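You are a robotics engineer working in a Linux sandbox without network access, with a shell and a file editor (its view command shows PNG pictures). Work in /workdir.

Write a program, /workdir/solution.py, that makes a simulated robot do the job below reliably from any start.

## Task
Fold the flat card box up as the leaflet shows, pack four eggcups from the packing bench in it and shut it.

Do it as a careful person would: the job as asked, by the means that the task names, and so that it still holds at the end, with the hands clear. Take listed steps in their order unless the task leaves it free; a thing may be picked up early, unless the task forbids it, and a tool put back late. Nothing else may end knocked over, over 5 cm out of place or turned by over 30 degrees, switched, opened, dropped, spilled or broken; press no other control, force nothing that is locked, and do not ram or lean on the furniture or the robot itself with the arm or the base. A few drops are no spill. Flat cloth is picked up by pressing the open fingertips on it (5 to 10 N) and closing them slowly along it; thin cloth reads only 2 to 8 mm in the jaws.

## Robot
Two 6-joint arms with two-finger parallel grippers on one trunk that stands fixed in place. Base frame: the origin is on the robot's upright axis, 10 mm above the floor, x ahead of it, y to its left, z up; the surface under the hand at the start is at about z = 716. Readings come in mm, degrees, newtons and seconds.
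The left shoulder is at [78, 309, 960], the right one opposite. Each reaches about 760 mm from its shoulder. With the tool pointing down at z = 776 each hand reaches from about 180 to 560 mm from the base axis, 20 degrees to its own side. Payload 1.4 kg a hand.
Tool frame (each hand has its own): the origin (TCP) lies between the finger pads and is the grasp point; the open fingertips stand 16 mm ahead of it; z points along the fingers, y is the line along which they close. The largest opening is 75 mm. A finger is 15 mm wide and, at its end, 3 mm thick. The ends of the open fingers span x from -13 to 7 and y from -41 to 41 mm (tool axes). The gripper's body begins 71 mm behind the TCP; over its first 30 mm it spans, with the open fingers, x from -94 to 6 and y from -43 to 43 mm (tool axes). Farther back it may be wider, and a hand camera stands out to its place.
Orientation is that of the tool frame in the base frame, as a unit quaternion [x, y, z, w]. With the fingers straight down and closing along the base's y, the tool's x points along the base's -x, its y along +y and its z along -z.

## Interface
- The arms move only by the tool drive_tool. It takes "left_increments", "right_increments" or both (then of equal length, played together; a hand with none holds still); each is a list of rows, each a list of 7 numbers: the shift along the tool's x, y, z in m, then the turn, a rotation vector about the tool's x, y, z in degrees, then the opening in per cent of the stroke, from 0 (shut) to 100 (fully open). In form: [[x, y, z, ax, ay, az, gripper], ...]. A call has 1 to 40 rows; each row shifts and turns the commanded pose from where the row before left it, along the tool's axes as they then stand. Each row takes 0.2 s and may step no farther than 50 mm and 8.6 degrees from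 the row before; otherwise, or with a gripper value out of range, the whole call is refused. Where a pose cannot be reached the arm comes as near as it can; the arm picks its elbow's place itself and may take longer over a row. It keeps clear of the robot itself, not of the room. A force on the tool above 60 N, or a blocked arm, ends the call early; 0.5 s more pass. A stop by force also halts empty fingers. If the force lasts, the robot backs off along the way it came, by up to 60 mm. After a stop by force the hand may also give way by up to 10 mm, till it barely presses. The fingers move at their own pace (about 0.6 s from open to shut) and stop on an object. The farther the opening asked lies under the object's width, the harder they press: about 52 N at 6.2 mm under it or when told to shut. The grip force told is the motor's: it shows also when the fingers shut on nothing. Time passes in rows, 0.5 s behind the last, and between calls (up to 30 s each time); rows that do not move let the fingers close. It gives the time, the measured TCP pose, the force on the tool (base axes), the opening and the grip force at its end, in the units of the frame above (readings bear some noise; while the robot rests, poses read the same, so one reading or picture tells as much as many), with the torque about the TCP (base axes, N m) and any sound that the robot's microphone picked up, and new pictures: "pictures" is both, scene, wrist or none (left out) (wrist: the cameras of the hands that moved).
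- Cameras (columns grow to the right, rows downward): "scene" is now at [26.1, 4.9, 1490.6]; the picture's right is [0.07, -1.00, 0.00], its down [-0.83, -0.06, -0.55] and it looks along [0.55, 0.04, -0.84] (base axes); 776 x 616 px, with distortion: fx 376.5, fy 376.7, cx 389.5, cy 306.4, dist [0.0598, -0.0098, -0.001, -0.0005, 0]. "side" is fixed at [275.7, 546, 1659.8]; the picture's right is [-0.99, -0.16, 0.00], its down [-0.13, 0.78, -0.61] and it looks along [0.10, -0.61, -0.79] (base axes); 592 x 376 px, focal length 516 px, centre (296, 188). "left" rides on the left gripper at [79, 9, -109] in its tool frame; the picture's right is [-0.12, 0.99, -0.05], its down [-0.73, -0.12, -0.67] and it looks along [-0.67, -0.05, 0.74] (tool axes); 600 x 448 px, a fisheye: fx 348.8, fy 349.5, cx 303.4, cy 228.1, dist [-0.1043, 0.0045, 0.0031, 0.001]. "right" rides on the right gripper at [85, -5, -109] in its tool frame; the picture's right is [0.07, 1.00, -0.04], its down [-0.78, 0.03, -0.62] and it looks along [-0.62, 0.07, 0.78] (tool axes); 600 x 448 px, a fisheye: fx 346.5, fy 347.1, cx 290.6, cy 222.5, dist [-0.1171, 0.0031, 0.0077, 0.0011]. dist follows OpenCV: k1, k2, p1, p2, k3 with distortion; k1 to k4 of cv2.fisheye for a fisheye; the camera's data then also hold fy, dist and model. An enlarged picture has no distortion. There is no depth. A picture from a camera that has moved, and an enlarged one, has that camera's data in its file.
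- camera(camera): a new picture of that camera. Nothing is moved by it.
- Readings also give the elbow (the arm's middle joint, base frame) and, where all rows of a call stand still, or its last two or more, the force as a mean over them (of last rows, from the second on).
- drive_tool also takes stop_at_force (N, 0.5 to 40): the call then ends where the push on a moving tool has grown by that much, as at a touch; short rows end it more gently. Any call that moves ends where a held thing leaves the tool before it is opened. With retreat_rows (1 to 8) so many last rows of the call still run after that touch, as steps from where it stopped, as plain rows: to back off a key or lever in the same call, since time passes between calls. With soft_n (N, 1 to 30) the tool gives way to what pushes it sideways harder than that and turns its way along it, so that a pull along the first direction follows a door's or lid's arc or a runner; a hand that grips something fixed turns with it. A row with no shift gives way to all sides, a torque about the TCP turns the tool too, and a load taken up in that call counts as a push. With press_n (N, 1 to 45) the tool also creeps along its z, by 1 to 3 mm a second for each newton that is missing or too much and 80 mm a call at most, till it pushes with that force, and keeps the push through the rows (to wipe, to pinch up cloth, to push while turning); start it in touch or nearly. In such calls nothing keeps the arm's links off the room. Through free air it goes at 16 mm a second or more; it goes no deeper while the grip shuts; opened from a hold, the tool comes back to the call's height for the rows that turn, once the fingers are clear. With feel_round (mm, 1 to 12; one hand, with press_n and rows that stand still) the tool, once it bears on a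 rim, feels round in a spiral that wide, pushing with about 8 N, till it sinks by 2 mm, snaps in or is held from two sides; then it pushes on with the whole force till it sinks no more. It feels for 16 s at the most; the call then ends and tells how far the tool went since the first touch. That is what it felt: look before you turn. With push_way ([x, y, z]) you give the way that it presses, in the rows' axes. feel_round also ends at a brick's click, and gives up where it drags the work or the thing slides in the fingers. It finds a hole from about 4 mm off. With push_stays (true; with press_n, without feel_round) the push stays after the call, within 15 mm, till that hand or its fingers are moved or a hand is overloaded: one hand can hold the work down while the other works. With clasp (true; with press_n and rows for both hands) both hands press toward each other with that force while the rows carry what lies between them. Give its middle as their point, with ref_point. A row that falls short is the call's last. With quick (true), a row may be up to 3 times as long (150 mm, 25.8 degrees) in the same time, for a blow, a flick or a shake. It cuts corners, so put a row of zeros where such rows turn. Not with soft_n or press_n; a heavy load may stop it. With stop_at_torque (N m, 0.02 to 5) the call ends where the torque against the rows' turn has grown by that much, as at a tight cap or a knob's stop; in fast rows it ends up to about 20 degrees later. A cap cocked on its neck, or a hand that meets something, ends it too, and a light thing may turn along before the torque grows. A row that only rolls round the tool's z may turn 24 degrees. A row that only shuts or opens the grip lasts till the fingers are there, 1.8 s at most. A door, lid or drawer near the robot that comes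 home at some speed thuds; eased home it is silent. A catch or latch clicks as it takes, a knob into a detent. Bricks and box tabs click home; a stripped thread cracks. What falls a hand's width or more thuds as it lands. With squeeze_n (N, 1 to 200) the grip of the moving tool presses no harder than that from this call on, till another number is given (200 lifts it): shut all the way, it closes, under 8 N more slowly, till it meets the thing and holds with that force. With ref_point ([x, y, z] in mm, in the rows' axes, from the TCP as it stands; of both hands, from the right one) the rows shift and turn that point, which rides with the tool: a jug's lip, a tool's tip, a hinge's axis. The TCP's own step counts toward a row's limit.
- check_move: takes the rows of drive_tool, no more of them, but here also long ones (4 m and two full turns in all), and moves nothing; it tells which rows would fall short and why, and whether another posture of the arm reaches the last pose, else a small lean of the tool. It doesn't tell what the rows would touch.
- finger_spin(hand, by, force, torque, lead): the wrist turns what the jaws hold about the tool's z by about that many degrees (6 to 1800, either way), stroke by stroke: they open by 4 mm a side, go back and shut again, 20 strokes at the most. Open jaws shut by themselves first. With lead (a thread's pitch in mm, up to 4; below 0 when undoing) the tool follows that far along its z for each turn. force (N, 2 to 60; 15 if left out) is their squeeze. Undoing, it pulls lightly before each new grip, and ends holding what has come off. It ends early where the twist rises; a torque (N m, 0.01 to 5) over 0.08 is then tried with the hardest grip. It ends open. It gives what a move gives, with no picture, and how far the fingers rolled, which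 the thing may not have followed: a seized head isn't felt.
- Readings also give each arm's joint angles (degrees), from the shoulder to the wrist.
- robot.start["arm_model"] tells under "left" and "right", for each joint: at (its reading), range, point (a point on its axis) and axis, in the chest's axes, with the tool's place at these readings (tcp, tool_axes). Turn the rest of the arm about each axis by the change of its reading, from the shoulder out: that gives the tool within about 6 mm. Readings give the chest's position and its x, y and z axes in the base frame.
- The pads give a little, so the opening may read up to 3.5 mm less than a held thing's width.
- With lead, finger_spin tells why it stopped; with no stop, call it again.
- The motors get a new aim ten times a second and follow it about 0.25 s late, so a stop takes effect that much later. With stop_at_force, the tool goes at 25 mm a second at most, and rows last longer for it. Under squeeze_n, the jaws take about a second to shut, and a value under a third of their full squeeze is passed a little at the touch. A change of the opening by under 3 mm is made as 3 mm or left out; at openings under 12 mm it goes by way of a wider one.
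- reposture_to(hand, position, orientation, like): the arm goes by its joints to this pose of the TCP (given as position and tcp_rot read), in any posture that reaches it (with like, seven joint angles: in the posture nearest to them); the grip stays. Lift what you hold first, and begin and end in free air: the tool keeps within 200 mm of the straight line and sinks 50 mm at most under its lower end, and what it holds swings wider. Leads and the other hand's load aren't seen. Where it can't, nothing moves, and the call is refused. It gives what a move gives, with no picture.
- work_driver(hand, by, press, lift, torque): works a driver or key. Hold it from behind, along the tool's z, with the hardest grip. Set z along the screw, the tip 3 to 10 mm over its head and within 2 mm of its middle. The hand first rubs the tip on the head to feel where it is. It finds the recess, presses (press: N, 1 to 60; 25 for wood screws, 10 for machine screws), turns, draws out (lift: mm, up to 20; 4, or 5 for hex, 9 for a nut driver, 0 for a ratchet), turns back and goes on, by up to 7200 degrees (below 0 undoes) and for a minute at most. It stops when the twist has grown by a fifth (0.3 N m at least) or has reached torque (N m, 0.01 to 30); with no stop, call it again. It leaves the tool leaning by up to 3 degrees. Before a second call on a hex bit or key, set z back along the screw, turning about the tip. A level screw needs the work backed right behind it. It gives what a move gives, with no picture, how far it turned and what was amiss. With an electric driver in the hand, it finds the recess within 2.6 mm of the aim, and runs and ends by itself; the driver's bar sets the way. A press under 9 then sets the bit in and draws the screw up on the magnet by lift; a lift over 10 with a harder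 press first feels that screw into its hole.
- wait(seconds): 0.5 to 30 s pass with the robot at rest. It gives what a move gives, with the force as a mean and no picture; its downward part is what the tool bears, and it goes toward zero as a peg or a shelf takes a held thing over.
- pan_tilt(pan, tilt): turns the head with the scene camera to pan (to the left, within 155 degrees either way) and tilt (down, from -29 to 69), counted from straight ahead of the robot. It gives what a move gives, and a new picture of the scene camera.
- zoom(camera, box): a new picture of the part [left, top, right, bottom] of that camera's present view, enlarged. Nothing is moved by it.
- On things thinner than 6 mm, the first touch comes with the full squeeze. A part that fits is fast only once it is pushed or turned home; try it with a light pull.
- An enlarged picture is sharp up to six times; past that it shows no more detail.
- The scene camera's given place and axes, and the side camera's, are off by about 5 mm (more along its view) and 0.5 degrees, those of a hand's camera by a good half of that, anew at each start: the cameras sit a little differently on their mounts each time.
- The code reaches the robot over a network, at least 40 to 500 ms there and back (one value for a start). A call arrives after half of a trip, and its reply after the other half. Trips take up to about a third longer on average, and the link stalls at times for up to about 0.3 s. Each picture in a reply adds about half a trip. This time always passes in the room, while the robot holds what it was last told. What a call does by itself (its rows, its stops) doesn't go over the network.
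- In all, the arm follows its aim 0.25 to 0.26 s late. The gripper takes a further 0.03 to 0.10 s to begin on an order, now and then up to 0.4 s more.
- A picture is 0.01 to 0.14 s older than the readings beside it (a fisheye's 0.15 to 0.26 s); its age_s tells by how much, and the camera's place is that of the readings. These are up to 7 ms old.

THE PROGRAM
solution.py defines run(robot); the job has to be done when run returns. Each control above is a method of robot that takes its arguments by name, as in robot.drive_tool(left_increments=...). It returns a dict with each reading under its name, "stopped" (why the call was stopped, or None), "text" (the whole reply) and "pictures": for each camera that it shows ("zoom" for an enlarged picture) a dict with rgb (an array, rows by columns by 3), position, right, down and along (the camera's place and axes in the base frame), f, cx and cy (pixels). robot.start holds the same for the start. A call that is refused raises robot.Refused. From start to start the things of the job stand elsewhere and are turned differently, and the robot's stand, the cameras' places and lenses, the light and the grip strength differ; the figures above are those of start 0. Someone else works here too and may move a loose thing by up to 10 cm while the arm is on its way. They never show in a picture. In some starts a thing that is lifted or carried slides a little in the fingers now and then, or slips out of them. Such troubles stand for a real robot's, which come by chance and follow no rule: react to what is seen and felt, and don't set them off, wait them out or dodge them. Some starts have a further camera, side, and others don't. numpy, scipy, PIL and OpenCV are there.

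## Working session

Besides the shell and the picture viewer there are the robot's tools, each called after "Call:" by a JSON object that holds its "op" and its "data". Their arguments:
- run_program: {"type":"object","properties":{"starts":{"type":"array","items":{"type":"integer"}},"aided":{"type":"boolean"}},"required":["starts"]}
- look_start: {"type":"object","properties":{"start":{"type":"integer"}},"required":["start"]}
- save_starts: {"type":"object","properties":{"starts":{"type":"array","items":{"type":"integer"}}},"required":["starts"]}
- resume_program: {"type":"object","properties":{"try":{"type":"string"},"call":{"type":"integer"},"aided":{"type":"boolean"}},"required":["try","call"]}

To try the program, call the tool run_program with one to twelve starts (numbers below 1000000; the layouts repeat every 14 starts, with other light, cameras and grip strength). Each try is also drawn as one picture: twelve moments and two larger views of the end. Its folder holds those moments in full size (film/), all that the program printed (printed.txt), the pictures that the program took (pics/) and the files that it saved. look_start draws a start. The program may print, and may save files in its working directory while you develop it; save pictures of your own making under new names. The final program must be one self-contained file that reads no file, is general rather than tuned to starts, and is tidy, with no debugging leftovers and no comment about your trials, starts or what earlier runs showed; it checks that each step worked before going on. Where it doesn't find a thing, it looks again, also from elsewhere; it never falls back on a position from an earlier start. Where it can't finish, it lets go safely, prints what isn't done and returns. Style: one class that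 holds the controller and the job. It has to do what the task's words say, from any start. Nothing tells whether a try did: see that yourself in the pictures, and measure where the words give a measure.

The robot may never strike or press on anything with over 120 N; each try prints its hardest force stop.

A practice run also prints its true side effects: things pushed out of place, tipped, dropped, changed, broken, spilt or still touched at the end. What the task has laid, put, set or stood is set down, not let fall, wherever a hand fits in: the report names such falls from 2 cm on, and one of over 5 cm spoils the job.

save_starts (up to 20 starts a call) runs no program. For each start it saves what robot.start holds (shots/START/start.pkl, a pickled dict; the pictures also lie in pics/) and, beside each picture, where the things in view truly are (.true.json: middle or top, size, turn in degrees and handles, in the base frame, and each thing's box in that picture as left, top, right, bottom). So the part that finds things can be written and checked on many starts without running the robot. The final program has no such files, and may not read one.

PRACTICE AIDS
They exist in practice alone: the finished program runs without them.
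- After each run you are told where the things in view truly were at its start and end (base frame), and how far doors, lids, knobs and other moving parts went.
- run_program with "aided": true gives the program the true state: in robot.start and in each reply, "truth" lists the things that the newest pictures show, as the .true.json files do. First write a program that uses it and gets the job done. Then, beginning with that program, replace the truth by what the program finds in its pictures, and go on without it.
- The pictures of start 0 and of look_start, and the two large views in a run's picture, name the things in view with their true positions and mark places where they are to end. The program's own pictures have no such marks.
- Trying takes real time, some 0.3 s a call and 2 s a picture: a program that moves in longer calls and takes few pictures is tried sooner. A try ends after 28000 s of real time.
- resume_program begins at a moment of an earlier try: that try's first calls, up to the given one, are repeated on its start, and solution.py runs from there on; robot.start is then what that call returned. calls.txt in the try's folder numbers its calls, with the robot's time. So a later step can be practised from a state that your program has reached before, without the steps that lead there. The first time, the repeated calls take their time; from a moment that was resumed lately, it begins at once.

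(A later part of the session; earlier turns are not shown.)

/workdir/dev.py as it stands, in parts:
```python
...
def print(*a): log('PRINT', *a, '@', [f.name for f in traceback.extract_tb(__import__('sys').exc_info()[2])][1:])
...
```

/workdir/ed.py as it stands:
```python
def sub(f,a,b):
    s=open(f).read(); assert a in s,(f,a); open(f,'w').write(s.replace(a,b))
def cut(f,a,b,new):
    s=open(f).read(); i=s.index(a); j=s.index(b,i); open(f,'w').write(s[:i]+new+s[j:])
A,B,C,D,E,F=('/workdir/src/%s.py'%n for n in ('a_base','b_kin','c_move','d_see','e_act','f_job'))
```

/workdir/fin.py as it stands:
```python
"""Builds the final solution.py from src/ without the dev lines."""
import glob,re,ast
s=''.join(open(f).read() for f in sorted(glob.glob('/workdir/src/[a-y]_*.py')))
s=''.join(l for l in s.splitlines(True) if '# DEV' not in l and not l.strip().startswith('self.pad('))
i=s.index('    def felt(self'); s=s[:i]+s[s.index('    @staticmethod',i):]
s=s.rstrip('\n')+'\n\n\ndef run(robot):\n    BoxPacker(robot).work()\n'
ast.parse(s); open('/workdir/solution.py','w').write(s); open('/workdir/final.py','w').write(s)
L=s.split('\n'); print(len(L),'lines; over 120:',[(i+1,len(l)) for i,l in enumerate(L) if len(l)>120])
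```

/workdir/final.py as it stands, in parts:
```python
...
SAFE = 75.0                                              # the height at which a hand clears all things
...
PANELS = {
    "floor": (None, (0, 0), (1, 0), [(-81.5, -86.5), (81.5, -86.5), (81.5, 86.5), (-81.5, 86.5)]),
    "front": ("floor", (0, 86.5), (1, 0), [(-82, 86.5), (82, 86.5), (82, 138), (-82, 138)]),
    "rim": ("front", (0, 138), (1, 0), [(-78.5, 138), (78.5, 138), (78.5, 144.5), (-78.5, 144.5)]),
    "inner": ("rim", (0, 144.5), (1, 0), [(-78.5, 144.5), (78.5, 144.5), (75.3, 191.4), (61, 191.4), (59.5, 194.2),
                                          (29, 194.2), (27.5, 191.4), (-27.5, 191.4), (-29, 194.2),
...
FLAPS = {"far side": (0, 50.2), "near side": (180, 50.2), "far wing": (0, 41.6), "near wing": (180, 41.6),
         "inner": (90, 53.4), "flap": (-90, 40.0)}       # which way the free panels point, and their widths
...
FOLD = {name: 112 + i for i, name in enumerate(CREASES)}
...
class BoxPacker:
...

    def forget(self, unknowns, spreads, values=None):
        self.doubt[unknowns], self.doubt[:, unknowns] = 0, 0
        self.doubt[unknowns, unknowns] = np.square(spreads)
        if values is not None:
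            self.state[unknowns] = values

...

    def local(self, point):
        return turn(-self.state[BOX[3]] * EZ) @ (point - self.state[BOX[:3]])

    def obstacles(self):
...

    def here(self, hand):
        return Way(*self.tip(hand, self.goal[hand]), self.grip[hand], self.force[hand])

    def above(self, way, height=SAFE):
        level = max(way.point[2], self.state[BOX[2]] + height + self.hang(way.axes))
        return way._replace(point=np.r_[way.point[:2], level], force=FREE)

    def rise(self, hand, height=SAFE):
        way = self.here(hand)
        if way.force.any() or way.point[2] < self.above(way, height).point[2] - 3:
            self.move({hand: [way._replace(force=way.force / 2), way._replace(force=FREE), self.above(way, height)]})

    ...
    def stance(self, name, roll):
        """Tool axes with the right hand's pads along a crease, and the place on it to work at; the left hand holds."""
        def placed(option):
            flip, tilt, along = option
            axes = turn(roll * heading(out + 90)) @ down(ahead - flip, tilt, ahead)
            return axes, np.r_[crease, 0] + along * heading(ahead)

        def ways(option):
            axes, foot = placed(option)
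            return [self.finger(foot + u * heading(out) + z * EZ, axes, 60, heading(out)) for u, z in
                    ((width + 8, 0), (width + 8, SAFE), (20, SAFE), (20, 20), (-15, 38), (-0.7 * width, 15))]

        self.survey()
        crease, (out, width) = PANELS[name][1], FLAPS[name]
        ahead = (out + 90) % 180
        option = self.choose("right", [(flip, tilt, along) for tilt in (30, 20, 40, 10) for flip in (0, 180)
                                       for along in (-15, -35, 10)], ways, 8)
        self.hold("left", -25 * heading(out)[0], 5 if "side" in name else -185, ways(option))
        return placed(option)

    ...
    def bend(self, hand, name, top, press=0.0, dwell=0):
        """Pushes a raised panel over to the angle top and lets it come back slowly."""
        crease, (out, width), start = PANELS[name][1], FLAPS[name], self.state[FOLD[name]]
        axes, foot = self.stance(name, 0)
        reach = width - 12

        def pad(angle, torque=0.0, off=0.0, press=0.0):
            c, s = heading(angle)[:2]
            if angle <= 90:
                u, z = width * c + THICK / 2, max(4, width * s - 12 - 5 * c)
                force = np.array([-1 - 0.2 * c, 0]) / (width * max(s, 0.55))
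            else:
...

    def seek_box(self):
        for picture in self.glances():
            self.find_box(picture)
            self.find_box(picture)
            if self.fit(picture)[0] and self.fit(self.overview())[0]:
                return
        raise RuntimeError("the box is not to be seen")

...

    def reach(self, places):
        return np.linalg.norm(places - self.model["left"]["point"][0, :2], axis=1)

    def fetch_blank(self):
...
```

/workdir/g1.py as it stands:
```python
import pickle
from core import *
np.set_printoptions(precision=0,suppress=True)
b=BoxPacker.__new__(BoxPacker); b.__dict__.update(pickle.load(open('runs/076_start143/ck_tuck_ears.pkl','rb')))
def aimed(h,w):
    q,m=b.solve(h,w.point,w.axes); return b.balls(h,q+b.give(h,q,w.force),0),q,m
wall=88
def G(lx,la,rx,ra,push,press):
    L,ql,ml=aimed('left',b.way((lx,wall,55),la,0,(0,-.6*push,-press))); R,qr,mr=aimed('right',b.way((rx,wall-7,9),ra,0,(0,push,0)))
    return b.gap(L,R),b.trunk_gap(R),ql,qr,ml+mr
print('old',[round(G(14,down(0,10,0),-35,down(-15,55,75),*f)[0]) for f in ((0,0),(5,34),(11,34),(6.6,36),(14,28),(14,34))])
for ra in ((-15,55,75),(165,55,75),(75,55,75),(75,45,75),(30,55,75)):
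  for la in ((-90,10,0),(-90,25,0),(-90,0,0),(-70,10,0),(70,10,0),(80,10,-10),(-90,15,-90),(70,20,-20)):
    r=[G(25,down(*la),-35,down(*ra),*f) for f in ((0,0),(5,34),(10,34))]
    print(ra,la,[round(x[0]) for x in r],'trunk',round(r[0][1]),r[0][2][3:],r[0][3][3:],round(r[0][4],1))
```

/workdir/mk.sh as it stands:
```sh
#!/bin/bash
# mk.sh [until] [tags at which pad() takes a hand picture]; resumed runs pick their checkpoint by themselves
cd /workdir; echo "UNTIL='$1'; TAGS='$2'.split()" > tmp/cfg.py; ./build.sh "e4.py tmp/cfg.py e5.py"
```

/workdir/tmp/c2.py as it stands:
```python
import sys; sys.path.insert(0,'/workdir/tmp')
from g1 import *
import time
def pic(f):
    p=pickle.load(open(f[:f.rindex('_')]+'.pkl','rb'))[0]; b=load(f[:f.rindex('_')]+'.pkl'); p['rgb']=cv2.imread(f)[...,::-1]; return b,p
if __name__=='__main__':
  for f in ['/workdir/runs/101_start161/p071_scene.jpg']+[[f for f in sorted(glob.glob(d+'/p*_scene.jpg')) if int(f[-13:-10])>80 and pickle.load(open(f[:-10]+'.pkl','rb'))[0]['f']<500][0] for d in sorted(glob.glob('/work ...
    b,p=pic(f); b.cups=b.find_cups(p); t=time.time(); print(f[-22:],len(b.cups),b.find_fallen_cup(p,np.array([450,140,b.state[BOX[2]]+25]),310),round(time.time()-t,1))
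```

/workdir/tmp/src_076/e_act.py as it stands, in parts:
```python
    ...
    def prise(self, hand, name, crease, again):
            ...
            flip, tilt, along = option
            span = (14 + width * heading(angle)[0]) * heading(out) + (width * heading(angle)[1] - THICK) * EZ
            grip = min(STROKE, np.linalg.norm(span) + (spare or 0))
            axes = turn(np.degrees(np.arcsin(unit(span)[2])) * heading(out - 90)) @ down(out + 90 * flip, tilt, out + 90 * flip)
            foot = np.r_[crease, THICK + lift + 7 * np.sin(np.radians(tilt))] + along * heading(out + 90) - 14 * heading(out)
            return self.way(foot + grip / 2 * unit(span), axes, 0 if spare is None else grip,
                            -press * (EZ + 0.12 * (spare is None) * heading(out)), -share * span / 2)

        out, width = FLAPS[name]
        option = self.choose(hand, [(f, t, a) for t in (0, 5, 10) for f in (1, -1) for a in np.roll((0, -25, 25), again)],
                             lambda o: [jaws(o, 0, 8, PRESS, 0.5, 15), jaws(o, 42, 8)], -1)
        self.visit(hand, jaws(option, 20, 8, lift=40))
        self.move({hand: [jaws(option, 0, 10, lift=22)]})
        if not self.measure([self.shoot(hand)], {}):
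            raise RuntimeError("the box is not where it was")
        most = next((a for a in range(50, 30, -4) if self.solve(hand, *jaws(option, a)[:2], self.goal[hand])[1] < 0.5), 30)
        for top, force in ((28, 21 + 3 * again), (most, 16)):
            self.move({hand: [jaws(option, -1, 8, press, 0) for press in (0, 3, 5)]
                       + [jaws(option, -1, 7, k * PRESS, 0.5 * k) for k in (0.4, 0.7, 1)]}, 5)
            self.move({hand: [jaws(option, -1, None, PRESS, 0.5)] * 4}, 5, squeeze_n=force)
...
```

View /workdir/runs/108_start188/film.png

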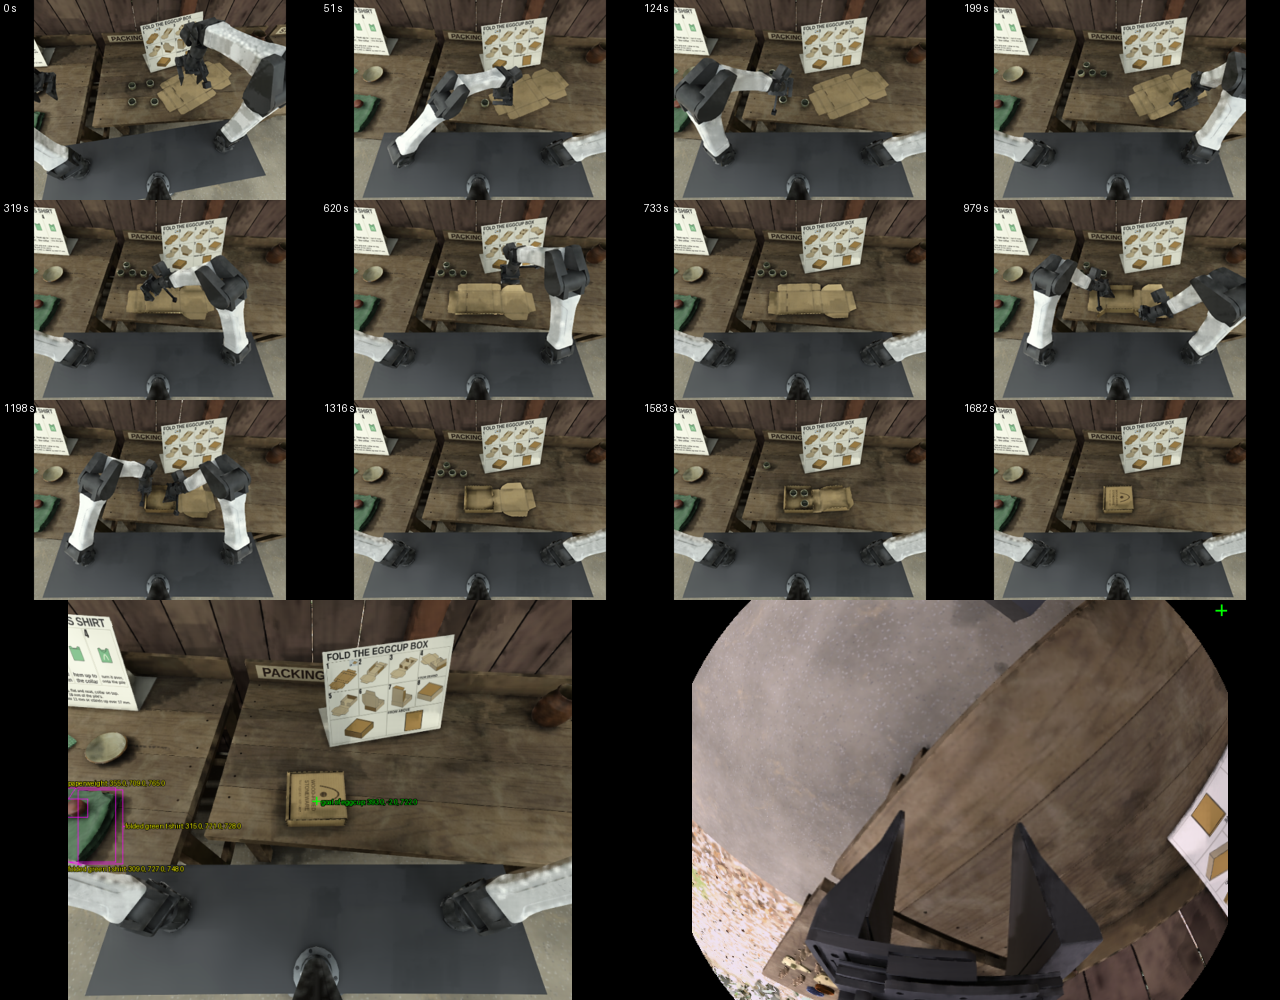

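```bash
cd /workdir; for d in runs/108_*; do echo $d $(grep -c . $d/log.txt) $(grep heard $d/log.txt | cut -c1-60); done; awk '/ 46[6-9] |^47|\. 47|> 47|^48|\. 48|> 48|^49/' runs/108_start188/log.txt | sed -E 's/ back=.*//' | cut -c1-170 | head -30; echo; grep -B8 -A8 "does not go down" runs/108_start184/log.txt | sed -E 's/ back=.*//; s/ flap=.*//' | cut -c1-170
```

```text
runs/108_start161 264 >> 543 heard: click, click
runs/108_start182 225 >> 451 heard: click, click
runs/108_start183 227 >> 431 heard: click, click
runs/108_start184 238 >> 469 heard: click, click
runs/108_start185 225 >> 415 heard: click, click
runs/108_start186 223 >> 444 heard: click, click
runs/108_start187 224 >> 456 heard: click, click
runs/108_start188 243 >> 481 heard: click, click
runs/108_start189 226 >> 438 heard: click, click
runs/108_start190 231 >> 443 heard: click, click
runs/108_start191 231 >> 489 heard: click, click
runs/108_start192 228 >> 445 heard: click, click
47 carry l [353.8 429.6  13. ] F [0.1 0.1 0.5] T[439 -276 720 22 t0]
49 carry [510. -32.] [598. 258.] True
    . 468 s 0 u 29.1 v -14 z 73.2 Fu -1.7 Fv -1.1 Fz -0.7 g 47.5 0 T[396 -10 720 -1 t0] front=51.9 rim=1.3 inner=49.0 flap=21.0? FS=86.5 FFE=87.4 FBE=85.1 FW=23.0? NS=89.
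    . 469 s 4 u -26.9 v -14 z 50.0 Fu -0.2 Fv -0.9 Fz -5.9 g 26.9 1 T[396 -10 720 -1 t0] front=90.5 rim=10.8 inner=103.8 flap=21.0? FS=86.5 FFE=90.0 FBE=85.1 FW=23.0? NS=
   >> 470 stopped in row 9 (left hand): the held thing left the tool; the commanded pose is now the measured one
    . 474 shut u -8.8 v -14 z 16.5 Fu 0.4 Fv 0.4 Fz -3.4 g 8.4 38 T[396 -12 720 -1 t0] front=90.5 rim=58.5 inner=120.9 flap=21.0? FS=88.6 FFE=90.0 FBE=85.1 FW=23.0? NS=89
    . 477 stop u -7.8 v 43 z 5.5 Fu -3.5 Fv 0.4 Fz -6.4 g 0.0 44 T[396 -9 720 -2 t0] front=90.5 rim=59.4 inner=120.1 flap=21.0? FS=88.6 FFE=90.0 FBE=85.0 FW=23.0? NS=89.3
    . 477 left u -8.0 v -13 z 16.0 Fu 0.1 Fv 0.3 Fz -3.8 g 8.3 38 T[396 -9 720 -2 t0] front=90.5 rim=59.4 inner=120.1 flap=21.0? FS=88.6 FFE=90.0 FBE=85.0 FW=23.0? NS=89.
    . 480 10 u -6.8 v -1 z 57.7 Fu -0.1 Fv 0.0 Fz -8.9 g 0.0 40 T[396 -9 720 -2 t0] front=90.4 rim=62.7 inner=116.9 flap=21.0? FS=88.6 FFE=90.0 FBE=85.0 FW=23.0? NS=89.3 
   >> 481 heard: click, click
    . 481 push 7 u 2.5 v 40 z 19.9 Fu -1.4 Fv -0.2 Fz 1.3 g 0.0 44 T[384 -7 720 -14 t0] front=90.5 rim=93.9 inner=86.6 flap=21.0? FS=89.7 FFE=90.0 FBE=85.0 FW=23.0? NS=89
    . 481 40 u -14.3 v -0 z 47.8 Fu 0.6 Fv 1.4 Fz -27.8 g 0.0 41 T[384 -7 720 -14 t0] front=90.5 rim=93.9 inner=86.6 flap=21.0? FS=89.7 FFE=90.0 FBE=85.0 FW=23.0? NS=89.7
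    . 483 off u -8.6 v 1 z 79.4 Fu 1.1 Fv 0.2 Fz 0.9 g 0.0 40 T[383 -4 720 -14 t0] front=89.5 rim=92.5 inner=86.7 flap=21.0? FS=89.7 FFE=89.6 FBE=85.0 FW=23.0? NS=89.7 NF
488 LOOK s0/313 [399.8  -9.2  -0.8] err [16.8 -5.2 13.2] LOST
489 LOOK s0/198 [399.8  -9.2  -0.8] err [16.8 -5.2 13.2]
492 LOOK s228/318 [386.8  -4.5 -14. ] err [ 3.8 -0.5  0. ]
492 drag [398.  -5.   0.]

    . 423 off u -1.8 v 7 z 99.5 Fu 0.1 Fv 0.3 Fz 0.1 g 60.3 0 T[404 -13 723 -4 t0] front=46.6 rim=1.5 inner=47.9
427 LOOK s173/235 l113/164 [403.8 -12.3  -4.1] err [ 0.2  0.9 -0.3] front=47(47) inner=49(48) 
    . 430 s 0 u 29.8 v -15 z 71.0 Fu -1.2 Fv 0.1 Fz -0.6 g 47.0 0 T[404 -13 723 -4 t0] front=54.0 rim=1.5 inner=48.1
    . 431 s 4 u -19.6 v -12 z 51.6 Fu -1.9 Fv -1.5 Fz -7.1 g 29.3 0 T[404 -13 723 -4 t0] front=90.6 rim=11.9 inner=102.4
    . 433 shut u -12.8 v -13 z 45.7 Fu -1.2 Fv -2.2 Fz -14.5 g 15.5 27 T[404 -13 723 -4 t0] front=89.8 rim=13.0 inner=122.6
    . 435 shut u -13.4 v -15 z 31.1 Fu 0.0 Fv -0.6 Fz -7.8 g 15.5 26 T[404 -13 723 -4 t0] front=90.4 rim=33.9 inner=125.4
    . 437 shut u -19.3 v -10 z 2.1 Fu 0.5 Fv -0.7 Fz -5.4 g 22.0 26 T[404 -13 723 -4 t0] front=90.5 rim=34.0 inner=126.9
    . 439 shut u -17.1 v -9 z 2.3 Fu 0.6 Fv -0.6 Fz -4.9 g 19.7 28 T[404 -13 723 -4 t0] front=90.5 rim=37.6 inner=126.8
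PRINT While trying to raise the front wall and roll the inner wall into its slots: the inner wall does not go down @ ['fold_front', 'roll_hem']
   >> 442 stopped in row 4 (left hand): the held thing left the tool; the commanded pose is now the measured one
448 LOOK s236/329 [407.2   6.1   0.3] err [-0.8  1.1  0.3] 
450 LOOK s234/329 [407.8   6.1   0.2] err [-0.2  1.1  0.2] 
454 LOOK s170/212 [408.2   6.3   0.5] err [0.4 0.9 0.3] rim=32(19) inner=67(76) 
    . 457 s 0 u 27.4 v -13 z 73.9 Fu -0.1 Fv 0.0 Fz -0.2 g 46.9 0 T[408 5 723 0 t0] front=51.5 rim=19.2 inner=76.2
    . 458 s 4 u -18.8 v -10 z 47.3 Fu -1.5 Fv -1.1 Fz -5.8 g 30.0 11 T[408 5 723 0 t0] front=76.6 rim=15.0 inner=108.0
    . 460 shut u -10.3 v -12 z 32.9 Fu -0.1 Fv -0.6 Fz -7.3 g 12.0 28 T[408 5 723 0 t0] front=90.6 rim=33.9 inner=131.0
    . 462 shut u -7.8 v -8 z 13.6 Fu -0.3 Fv -1.0 Fz -7.0 g 9.8 27 T[408 5 723 0 t0] front=90.7 rim=51.5 inner=125.3
```

```bash
cd /workdir; grep -B5 -A3 "False" runs/108_start185/log.txt runs/108_start189/log.txt runs/108_start192/log.txt | cut -c19-170; grep -B3 -A3 LOST runs/108_start184/log.txt runs/108_start185/log.txt | cut -c19-150
```

```text
log.txt-496 LOOK s121/234 r69/118 [395.8 -19.3  -2.8] err [-4.1  0.9 -0.9] inner=91(97) back=-1(8) flap=65(59) 
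log.txt-== checkpoint fold_lid call 496 t 1276.6 T[400 -20 733 -2 t8] front=89.5? rim=82.1? inner=97.1 back=8.3 flap=58.6 FS=88.8 FFE=89.8? FBE=83.0 FW=
log.txt-499 LOOK s226/359 [392.8 -14.6  -2.3] err [-7.2  4.4 -0.3] back=8() flap=65(59) 
log.txt-== checkpoint lift_lid call 499 t 1286.7 T[400 -19 720 -2 t0] front=89.5? rim=82.0? inner=97.1? back=9.4? flap=58.6 FS=88.8? FFE=89.8? FBE=83.0?
log.txt-501 LOOK s212/359 [392.8 -14.7  -2.3] err [-7.2  4.3 -0.3] flap=65(59) 
log.txt:508 carry [325. 386.] [427.3 -53.1] False
log.txt-511 LOOK s211/359 [392.8 -14.7  -2.3] err [-7.2  4.3 -0.3] flap=65(59) 
log.txt-517 carry l [-46.8 319.5 103.8] F [0.2 0.1 0.2] T[400 -19 720 -2 t0] back=9.4?
log.txt-518 carry l [ 37.3 -32.8 105.7] F [-0.6  0.7  3.2] T[400 -19 720 -2 t0] back=9.4

log.txt-518 LOOK s126/245 r51/114 [393.7 -23.5   0.6] err [ 9.  -6.7 -1.6] back=-1(8) flap=66(54) 
log.txt-== checkpoint fold_lid call 518 t 1381.5 T[385 -17 743 2 t8] front=89.4? rim=87.2? inner=92.0 back=7.7 flap=54.5 FS=89.3 FFE=89.6? FBE=81.7 FW=9
log.txt-521 LOOK s197/368 [389.9 -17.6   1.4] err [ 4.9 -1.6 -0.6] back=6() flap=66(54) 
log.txt-== checkpoint lift_lid call 521 t 1391.7 T[385 -16 732 2 t0] front=89.4? rim=87.2? inner=92.0? back=8.3? flap=54.5 FS=89.6? FFE=89.6? FBE=81.7? 
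log.txt-523 LOOK s199/368 [389.8 -17.8   1.4] err [ 4.8 -1.8 -0.6] flap=66(54) 
log.txt:526 carry [594. 115.] [426.7 -53.8] False
log.txt-529 LOOK s199/367 [389.8 -17.7   1.4] err [ 4.8 -1.7 -0.6] flap=66(54) 
log.txt-535 carry l [160.3 166.   98. ] F [ 0.4 -0.1  0.2] T[385 -16 732 2 t0] back=8.3
log.txt-536 carry l [ 40.9 -36.4 105.4] F [ 0.5 -0.3 -0.8] T[385 -16 732 2 t0] back=8.3

log.txt-567 carry l [-34.5 -35.5  19.9] F [ 0.5 -0.7 -1.8] T[406 -4 729 -3 t0] back=9.4
log.txt-569 carry [561. 357.] [363.5 -33.9] True
log.txt-572 LOOK s238/359 [401.    1.5  -2.4] err [-5.   5.5  0.6] 
log.txt-   >> 578 stopped in row 7 (left hand): the held thing left the tool; the commanded pose is now the measured one
log.txt-580 carry l [187.4 294.9 106.5] F [ 0.  -0.1 -0.6] T[406 -4 729 -3 t0] back=9.4?
log.txt:581 carry [593. 285.] [366.3  34. ] False
log.txt-584 LOOK s235/359 [401.    1.5  -2.4] err [-5.   5.5  0.6] 
log.txt-590 carry l [182.4 293.5  97.9] F [-0.1  0.   1. ] T[406 -4 729 -3 t0] back=9.4?
log.txt-591 carry l [-33.2  32.7 102.2] F [-0.2  0.2  1.8] T[406 -4 729 -3 t0] back=9.4
log.txt-    . 523 bent u -34.7 v 13 z 7.5 Fu -1.5 Fv 0.2 Fz -9.2 g 50.4 1 T[408 8 735 -2 t7] front=89.5? rim=83.3? inner=95.9 back=5
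log.txt-    . 524 off u 11.8 v 13 z 28.2 Fu -0.3 Fv 0.4 Fz -0.2 g 50.3 0 T[408 8 735 -2 t7] front=89.5? rim=83.3? inner=95.9 back=5.
log.txt-530 LOOK s143/234 r117/241 [411.    8.5  -2.2] err [ 3.3  0.4 -0.8] back=-1(6) NW=94(95) 
log.txt:534 LOOK s0/341 [411.    8.5  -2.2] err [ 3.  -0.5 -0.2] LOST
log.txt-535 LOOK s230/351 [408.3   9.2  -1.7] err [0.3 0.2 0.3] back=7() 
log.txt-539 LOOK s141/219 [412.8   9.4  -2.8] err [ 4.   0.3 -0.8] back=-1(6) 
log.txt-    . 542 torque 145 u -12.2 v 9 z 27.6 Fu -3.7 Fv -0.4 Fz -0.2 g 50.5 2 T[409 9 735 -2 t7] front=89.5? rim=83.2? inner=95.9

log.txt-    . 469 bent u -29.4 v 14 z 6.5 Fu -1.7 Fv 0.2 Fz -8.6 g 50.0 1 T[400 -21 730 -2 t7] front=89.5? rim=82.1? inner=97.1 back
log.txt-    . 470 off u 12.1 v 12 z 27.6 Fu 0.2 Fv 1.1 Fz 2.4 g 49.8 0 T[400 -21 730 -2 t7] front=89.5? rim=82.1? inner=97.1 back=6.
log.txt-476 LOOK s118/212 r108/181 [394.6 -17.7  -2.2] err [-5.1  2.7 -0.4] inner=91(97) back=-1(7) NW=94(94) 
log.txt:480 LOOK s0/347 [394.6 -17.7  -2.2] err [-5.4  2.3 -0.2] LOST
log.txt-481 LOOK s231/334 [392.6 -15.8  -2. ] err [-7.4  4.2  0. ] back=7() 
log.txt-485 LOOK s109/214 [395.4 -18.8  -2.3] err [-4.5  1.4 -0.4] inner=91(97) back=-1(8) 
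log.txt-    . 488 torque 145 u -14.7 v -17 z 26.6 Fu -3.5 Fv -1.1 Fz 1.2 g 50.2 2 T[400 -20 733 -2 t8] front=89.5? rim=82.1? inner=9
```

```bash
cd /workdir; cat > tmp/l1.py <<'EOF'
import sys; sys.path.insert(0,'/workdir/tmp')
from c2 import *
out=[]
for d in sorted(glob.glob('/workdir/runs/108_*')):
    im=cv2.imread(sorted(glob.glob(d+'/p*_scene.jpg'))[0]); w=(im[:330].min(2)>150).astype(np.uint8); w=cv2.morphologyEx(w,cv2.MORPH_CLOSE,np.ones((9,9)))
    n,l,st,c=cv2.connectedComponentsWithStats(w); k=1+np.argmax(st[1:,4]*(c[1:,0]>250)*(c[1:,0]<700)); x,y,W,H=st[k,:4]
    out.append(cv2.resize(im[y:y+H,x:x+W],(300,260),interpolation=cv2.INTER_CUBIC))
cv2.imwrite('/workdir/tmp/a.png',np.vstack([np.hstack(out[i:i+4]) for i in (0,4,8)]))
EOF
./py tmp/l1.py
```

```text
(no output)
```

View /workdir/tmp/a.png

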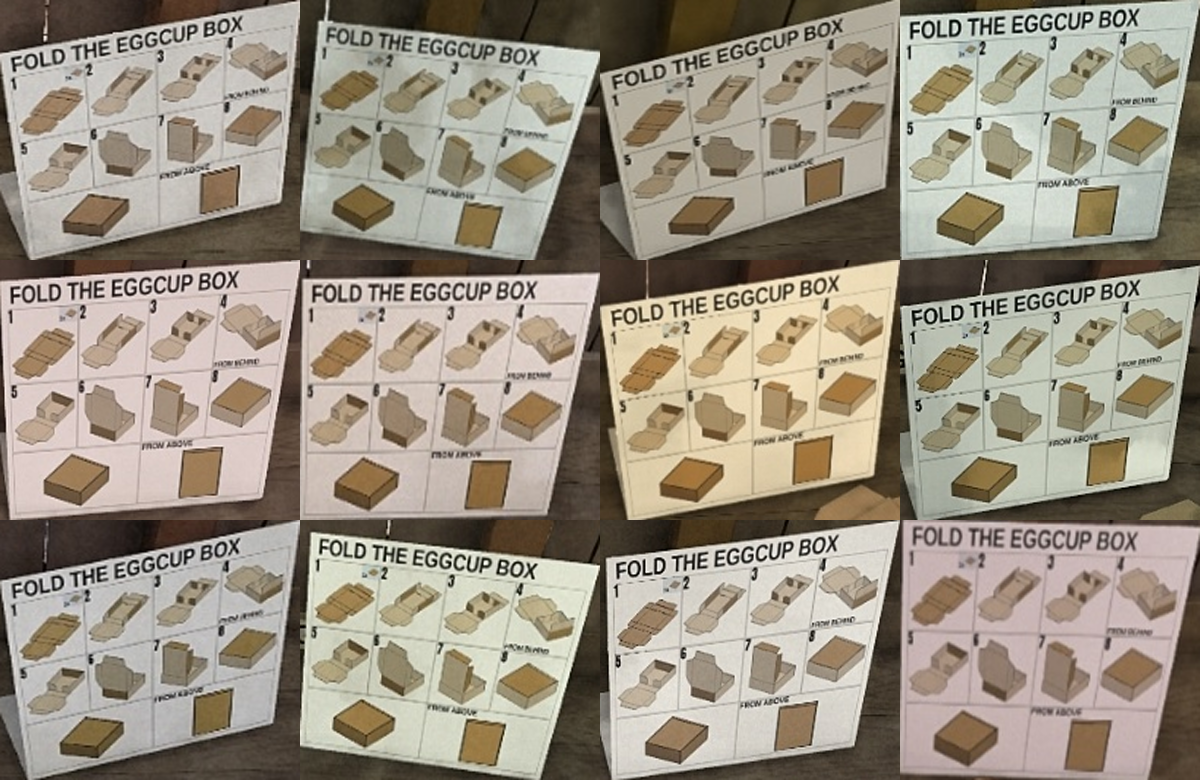

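```bash
cd /workdir; cat > lint.py <<'EOF'
import ast,builtins,re
s=open('/workdir/final.py').read(); T=ast.parse(s)
G={n.id for st in T.body if not isinstance(st,(ast.FunctionDef,ast.ClassDef)) for n in ast.walk(st) if isinstance(n,ast.Name) and isinstance(n.ctx,ast.Store)}
G|={st.name for st in T.body if isinstance(st,(ast.FunctionDef,ast.ClassDef))}|{a.asname or a.name for st in T.body if isinstance(st,(ast.Import,ast.ImportFrom)) for a in st.names}
loads=[n.id for n in ast.walk(T) if isinstance(n,ast.Name) and isinstance(n.ctx,ast.Load)]
print('unused globals',G-set(loads))
tops=[f for st in T.body for f in (st.body if isinstance(st,ast.ClassDef) else [st]) if isinstance(f,ast.FunctionDef)]
attrs={n.attr for n in ast.walk(T) if isinstance(n,ast.Attribute) and isinstance(n.ctx,ast.Load)}
cls=[c for c in T.body if isinstance(c,ast.ClassDef)][0]; M={f.name for f in cls.body if isinstance(f,ast.FunctionDef)}
S={n.attr for n in ast.walk(T) if isinstance(n,ast.Attribute) and isinstance(n.ctx,ast.Store)}
print('unused members',(M|S)-attrs); print('undefined members',{n.attr for n in ast.walk(T) if isinstance(n,ast.Attribute) and isinstance(n.value,ast.Name) and n.value.id=='self'}-M-S)
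for f in tops:
    st={n.id for n in ast.walk(f) if isinstance(n,ast.Name) and isinstance(n.ctx,ast.Store)}|{a.arg for a in ast.walk(f) if isinstance(a,ast.arg)}|{g.name for g in ast.walk(f) if isinstance(g,ast.FunctionDef) and g is not f}|{h.name for h in ast.walk(f) if isinstance(h,ast.ExceptHandler)}
    ld={n.id for n in ast.walk(f) if isinstance(n,ast.Name) and isinstance(n.ctx,ast.Load)}
    if st-ld-{'_'}: print(f.name,'unused',st-ld-{'_'})
    if ld-st-G-set(dir(builtins)): print(f.name,'undefined',ld-st-G-set(dir(builtins)))
    for g in ast.walk(f):
        if isinstance(g,ast.FunctionDef) and g is not f:
            u={a.arg for a in g.args.args}-{n.id for n in ast.walk(g) if isinstance(n,ast.Name)}
            if u: print(f.name,g.name,'unused args',u)
print('no docstring:',[f.name for f in tops if not ast.get_docstring(f)])
EOF
python3 fin.py; python3 lint.py; grep -n -B2 -A2 "^\s*$" final.py | grep -c . >/dev/null; grep -n "#" final.py | cut -c1-6,70-130 | tr -s ' ' | head -40
```

```text
1671 lines; over 120: []
unused globals {'run'}
unused members {'__init__'}
undefined members set()
lift unused {'crease'}
bend unused {'crease'}
tuck_ears unused {'again'}
fold_front unused {'again'}
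fold_front act unused args {'again'}
lift_lid unused {'again'}
no docstring: ['unit', 'skew', 'turn_vector', 'heading', 'bearing', 'panel_at', '__init__', 'read_pose', 'levers', 'gap', 'call', 'pixels', 'forget', 'behind_arms', 'local', 'here', 'above', 'rise', 'check_arrival', 'packed', 'seek_box', 'reach', 'run']
21:# T
22:JOIdings that belong to real joints
23:STIr degree
24:FLEgrees per N mm that the readings don't show
25:GIVt that a joint and the tool are made to give way
26:LAG friction keeps a joint behind its aim
27:SLAn, sag and the aim's offset, with their doubt
29:TIP the fingertips, in the tool frame
31:SAFght at which a hand clears all things
32:ALOh an eggcup is carried
33:PREd the fingers bear on the bench to prise an edge up
34:MOMat bend a crease
35:KEEre of a bend that a crease keeps
38:# A force and torque to be exerted there.
42:# Tcrease's direction and its outline.
66:RAIle from which on a finger gets behind a panel
69: ay the free panels point, and their widths
72:MAPner of the view of the bench from above
73:PLAan eggcup might be stood
75:# W
78:BOXhe bench's height, the turn
80:JIT amiss with one picture's pose alone
195: # the elbow stays bent
198: 0.8] # each joint's offset, and the sag of three
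199: * 3 + [0.3] * 3) * 5) # each link's shift and turn
205: # the joints' goal, the pose told, the load
206: # which way each joint last turned
213: ------- kinematics
347: ------- motion
352: : # a hand that holds braces against the other
454: ------- the estimate
765: ------- ways of the hands
795: # the robot keeps the aim clear of itself too
869: ------- creases
916: 5,) # each lets the next take the edge deeper
966: # toward the holding hand, not to turn the box
1122: # tight tabs creep home
1164: , 63, 46)) # the lower finger backs the wall
1208: -------- carrying
1215: # a side that leans springs the box back
```

```bash
cd /workdir; cat > tmp/x.py <<'EOF'
from ed import *
sub(E,"""        crease, (out, width) = PANELS[name][1], FLAPS[name]
        axes, foot = self.stance(name, 22)
""","""        out, width = FLAPS[name]
        crease = PANELS[name][1]  # DEV
        axes, foot = self.stance(name, 22)
""")
sub(E,"""        crease, (out, width), start = PANELS[name][1], FLAPS[name], self.state[FOLD[name]]
""","""        (out, width), start = FLAPS[name], self.state[FOLD[name]]
        crease = PANELS[name][1]  # DEV
""")
sub(E,"""    def local(self, point):
""",'''    def local(self, point):
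        """A point of the room in the box frame."""
''')
sub(E,"""    def here(self, hand):
""",'''    def here(self, hand):
        """The way that a hand was last sent to."""
''')
sub(E,"""    def above(self, way, height=SAFE):
""",'''    def above(self, way, height=SAFE):
        """The way straight over another at which the whole hand is so high over the bench."""
''')
sub(E,"""    def rise(self, hand, height=SAFE):
""",'''    def rise(self, hand, height=SAFE):
        """Takes the load off a hand and lifts it clear."""
''')
sub(F,"""    def reach(self, places):
""",'''    def reach(self, places):
        """How far places on the bench are from the left shoulder."""
''')
sub(F,"""    def seek_box(self):
""",'''    def seek_box(self):
        """Finds the box anywhere on the bench."""
''')
sub(D,"""    def forget(self, unknowns, spreads, values=None):
""",'''    def forget(self, unknowns, spreads, values=None):
        """Makes unknowns doubtful again, so that the next pictures may change them."""
''')
EOF
./py tmp/x.py; ./mk.sh; ./py feas.py 398,-5,0; python3 fin.py; python3 lint.py | head -5
```

```text
398.0 -5.0 0.0 prise:AIM24 prise:-1t prise:AIM12 view:AIM26 view:AIM25 hold:1x
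1678 lines; over 120: []
unused globals {'run'}
unused members {'__init__'}
undefined members set()
tuck_ears unused {'again'}
fold_front unused {'again'}
```

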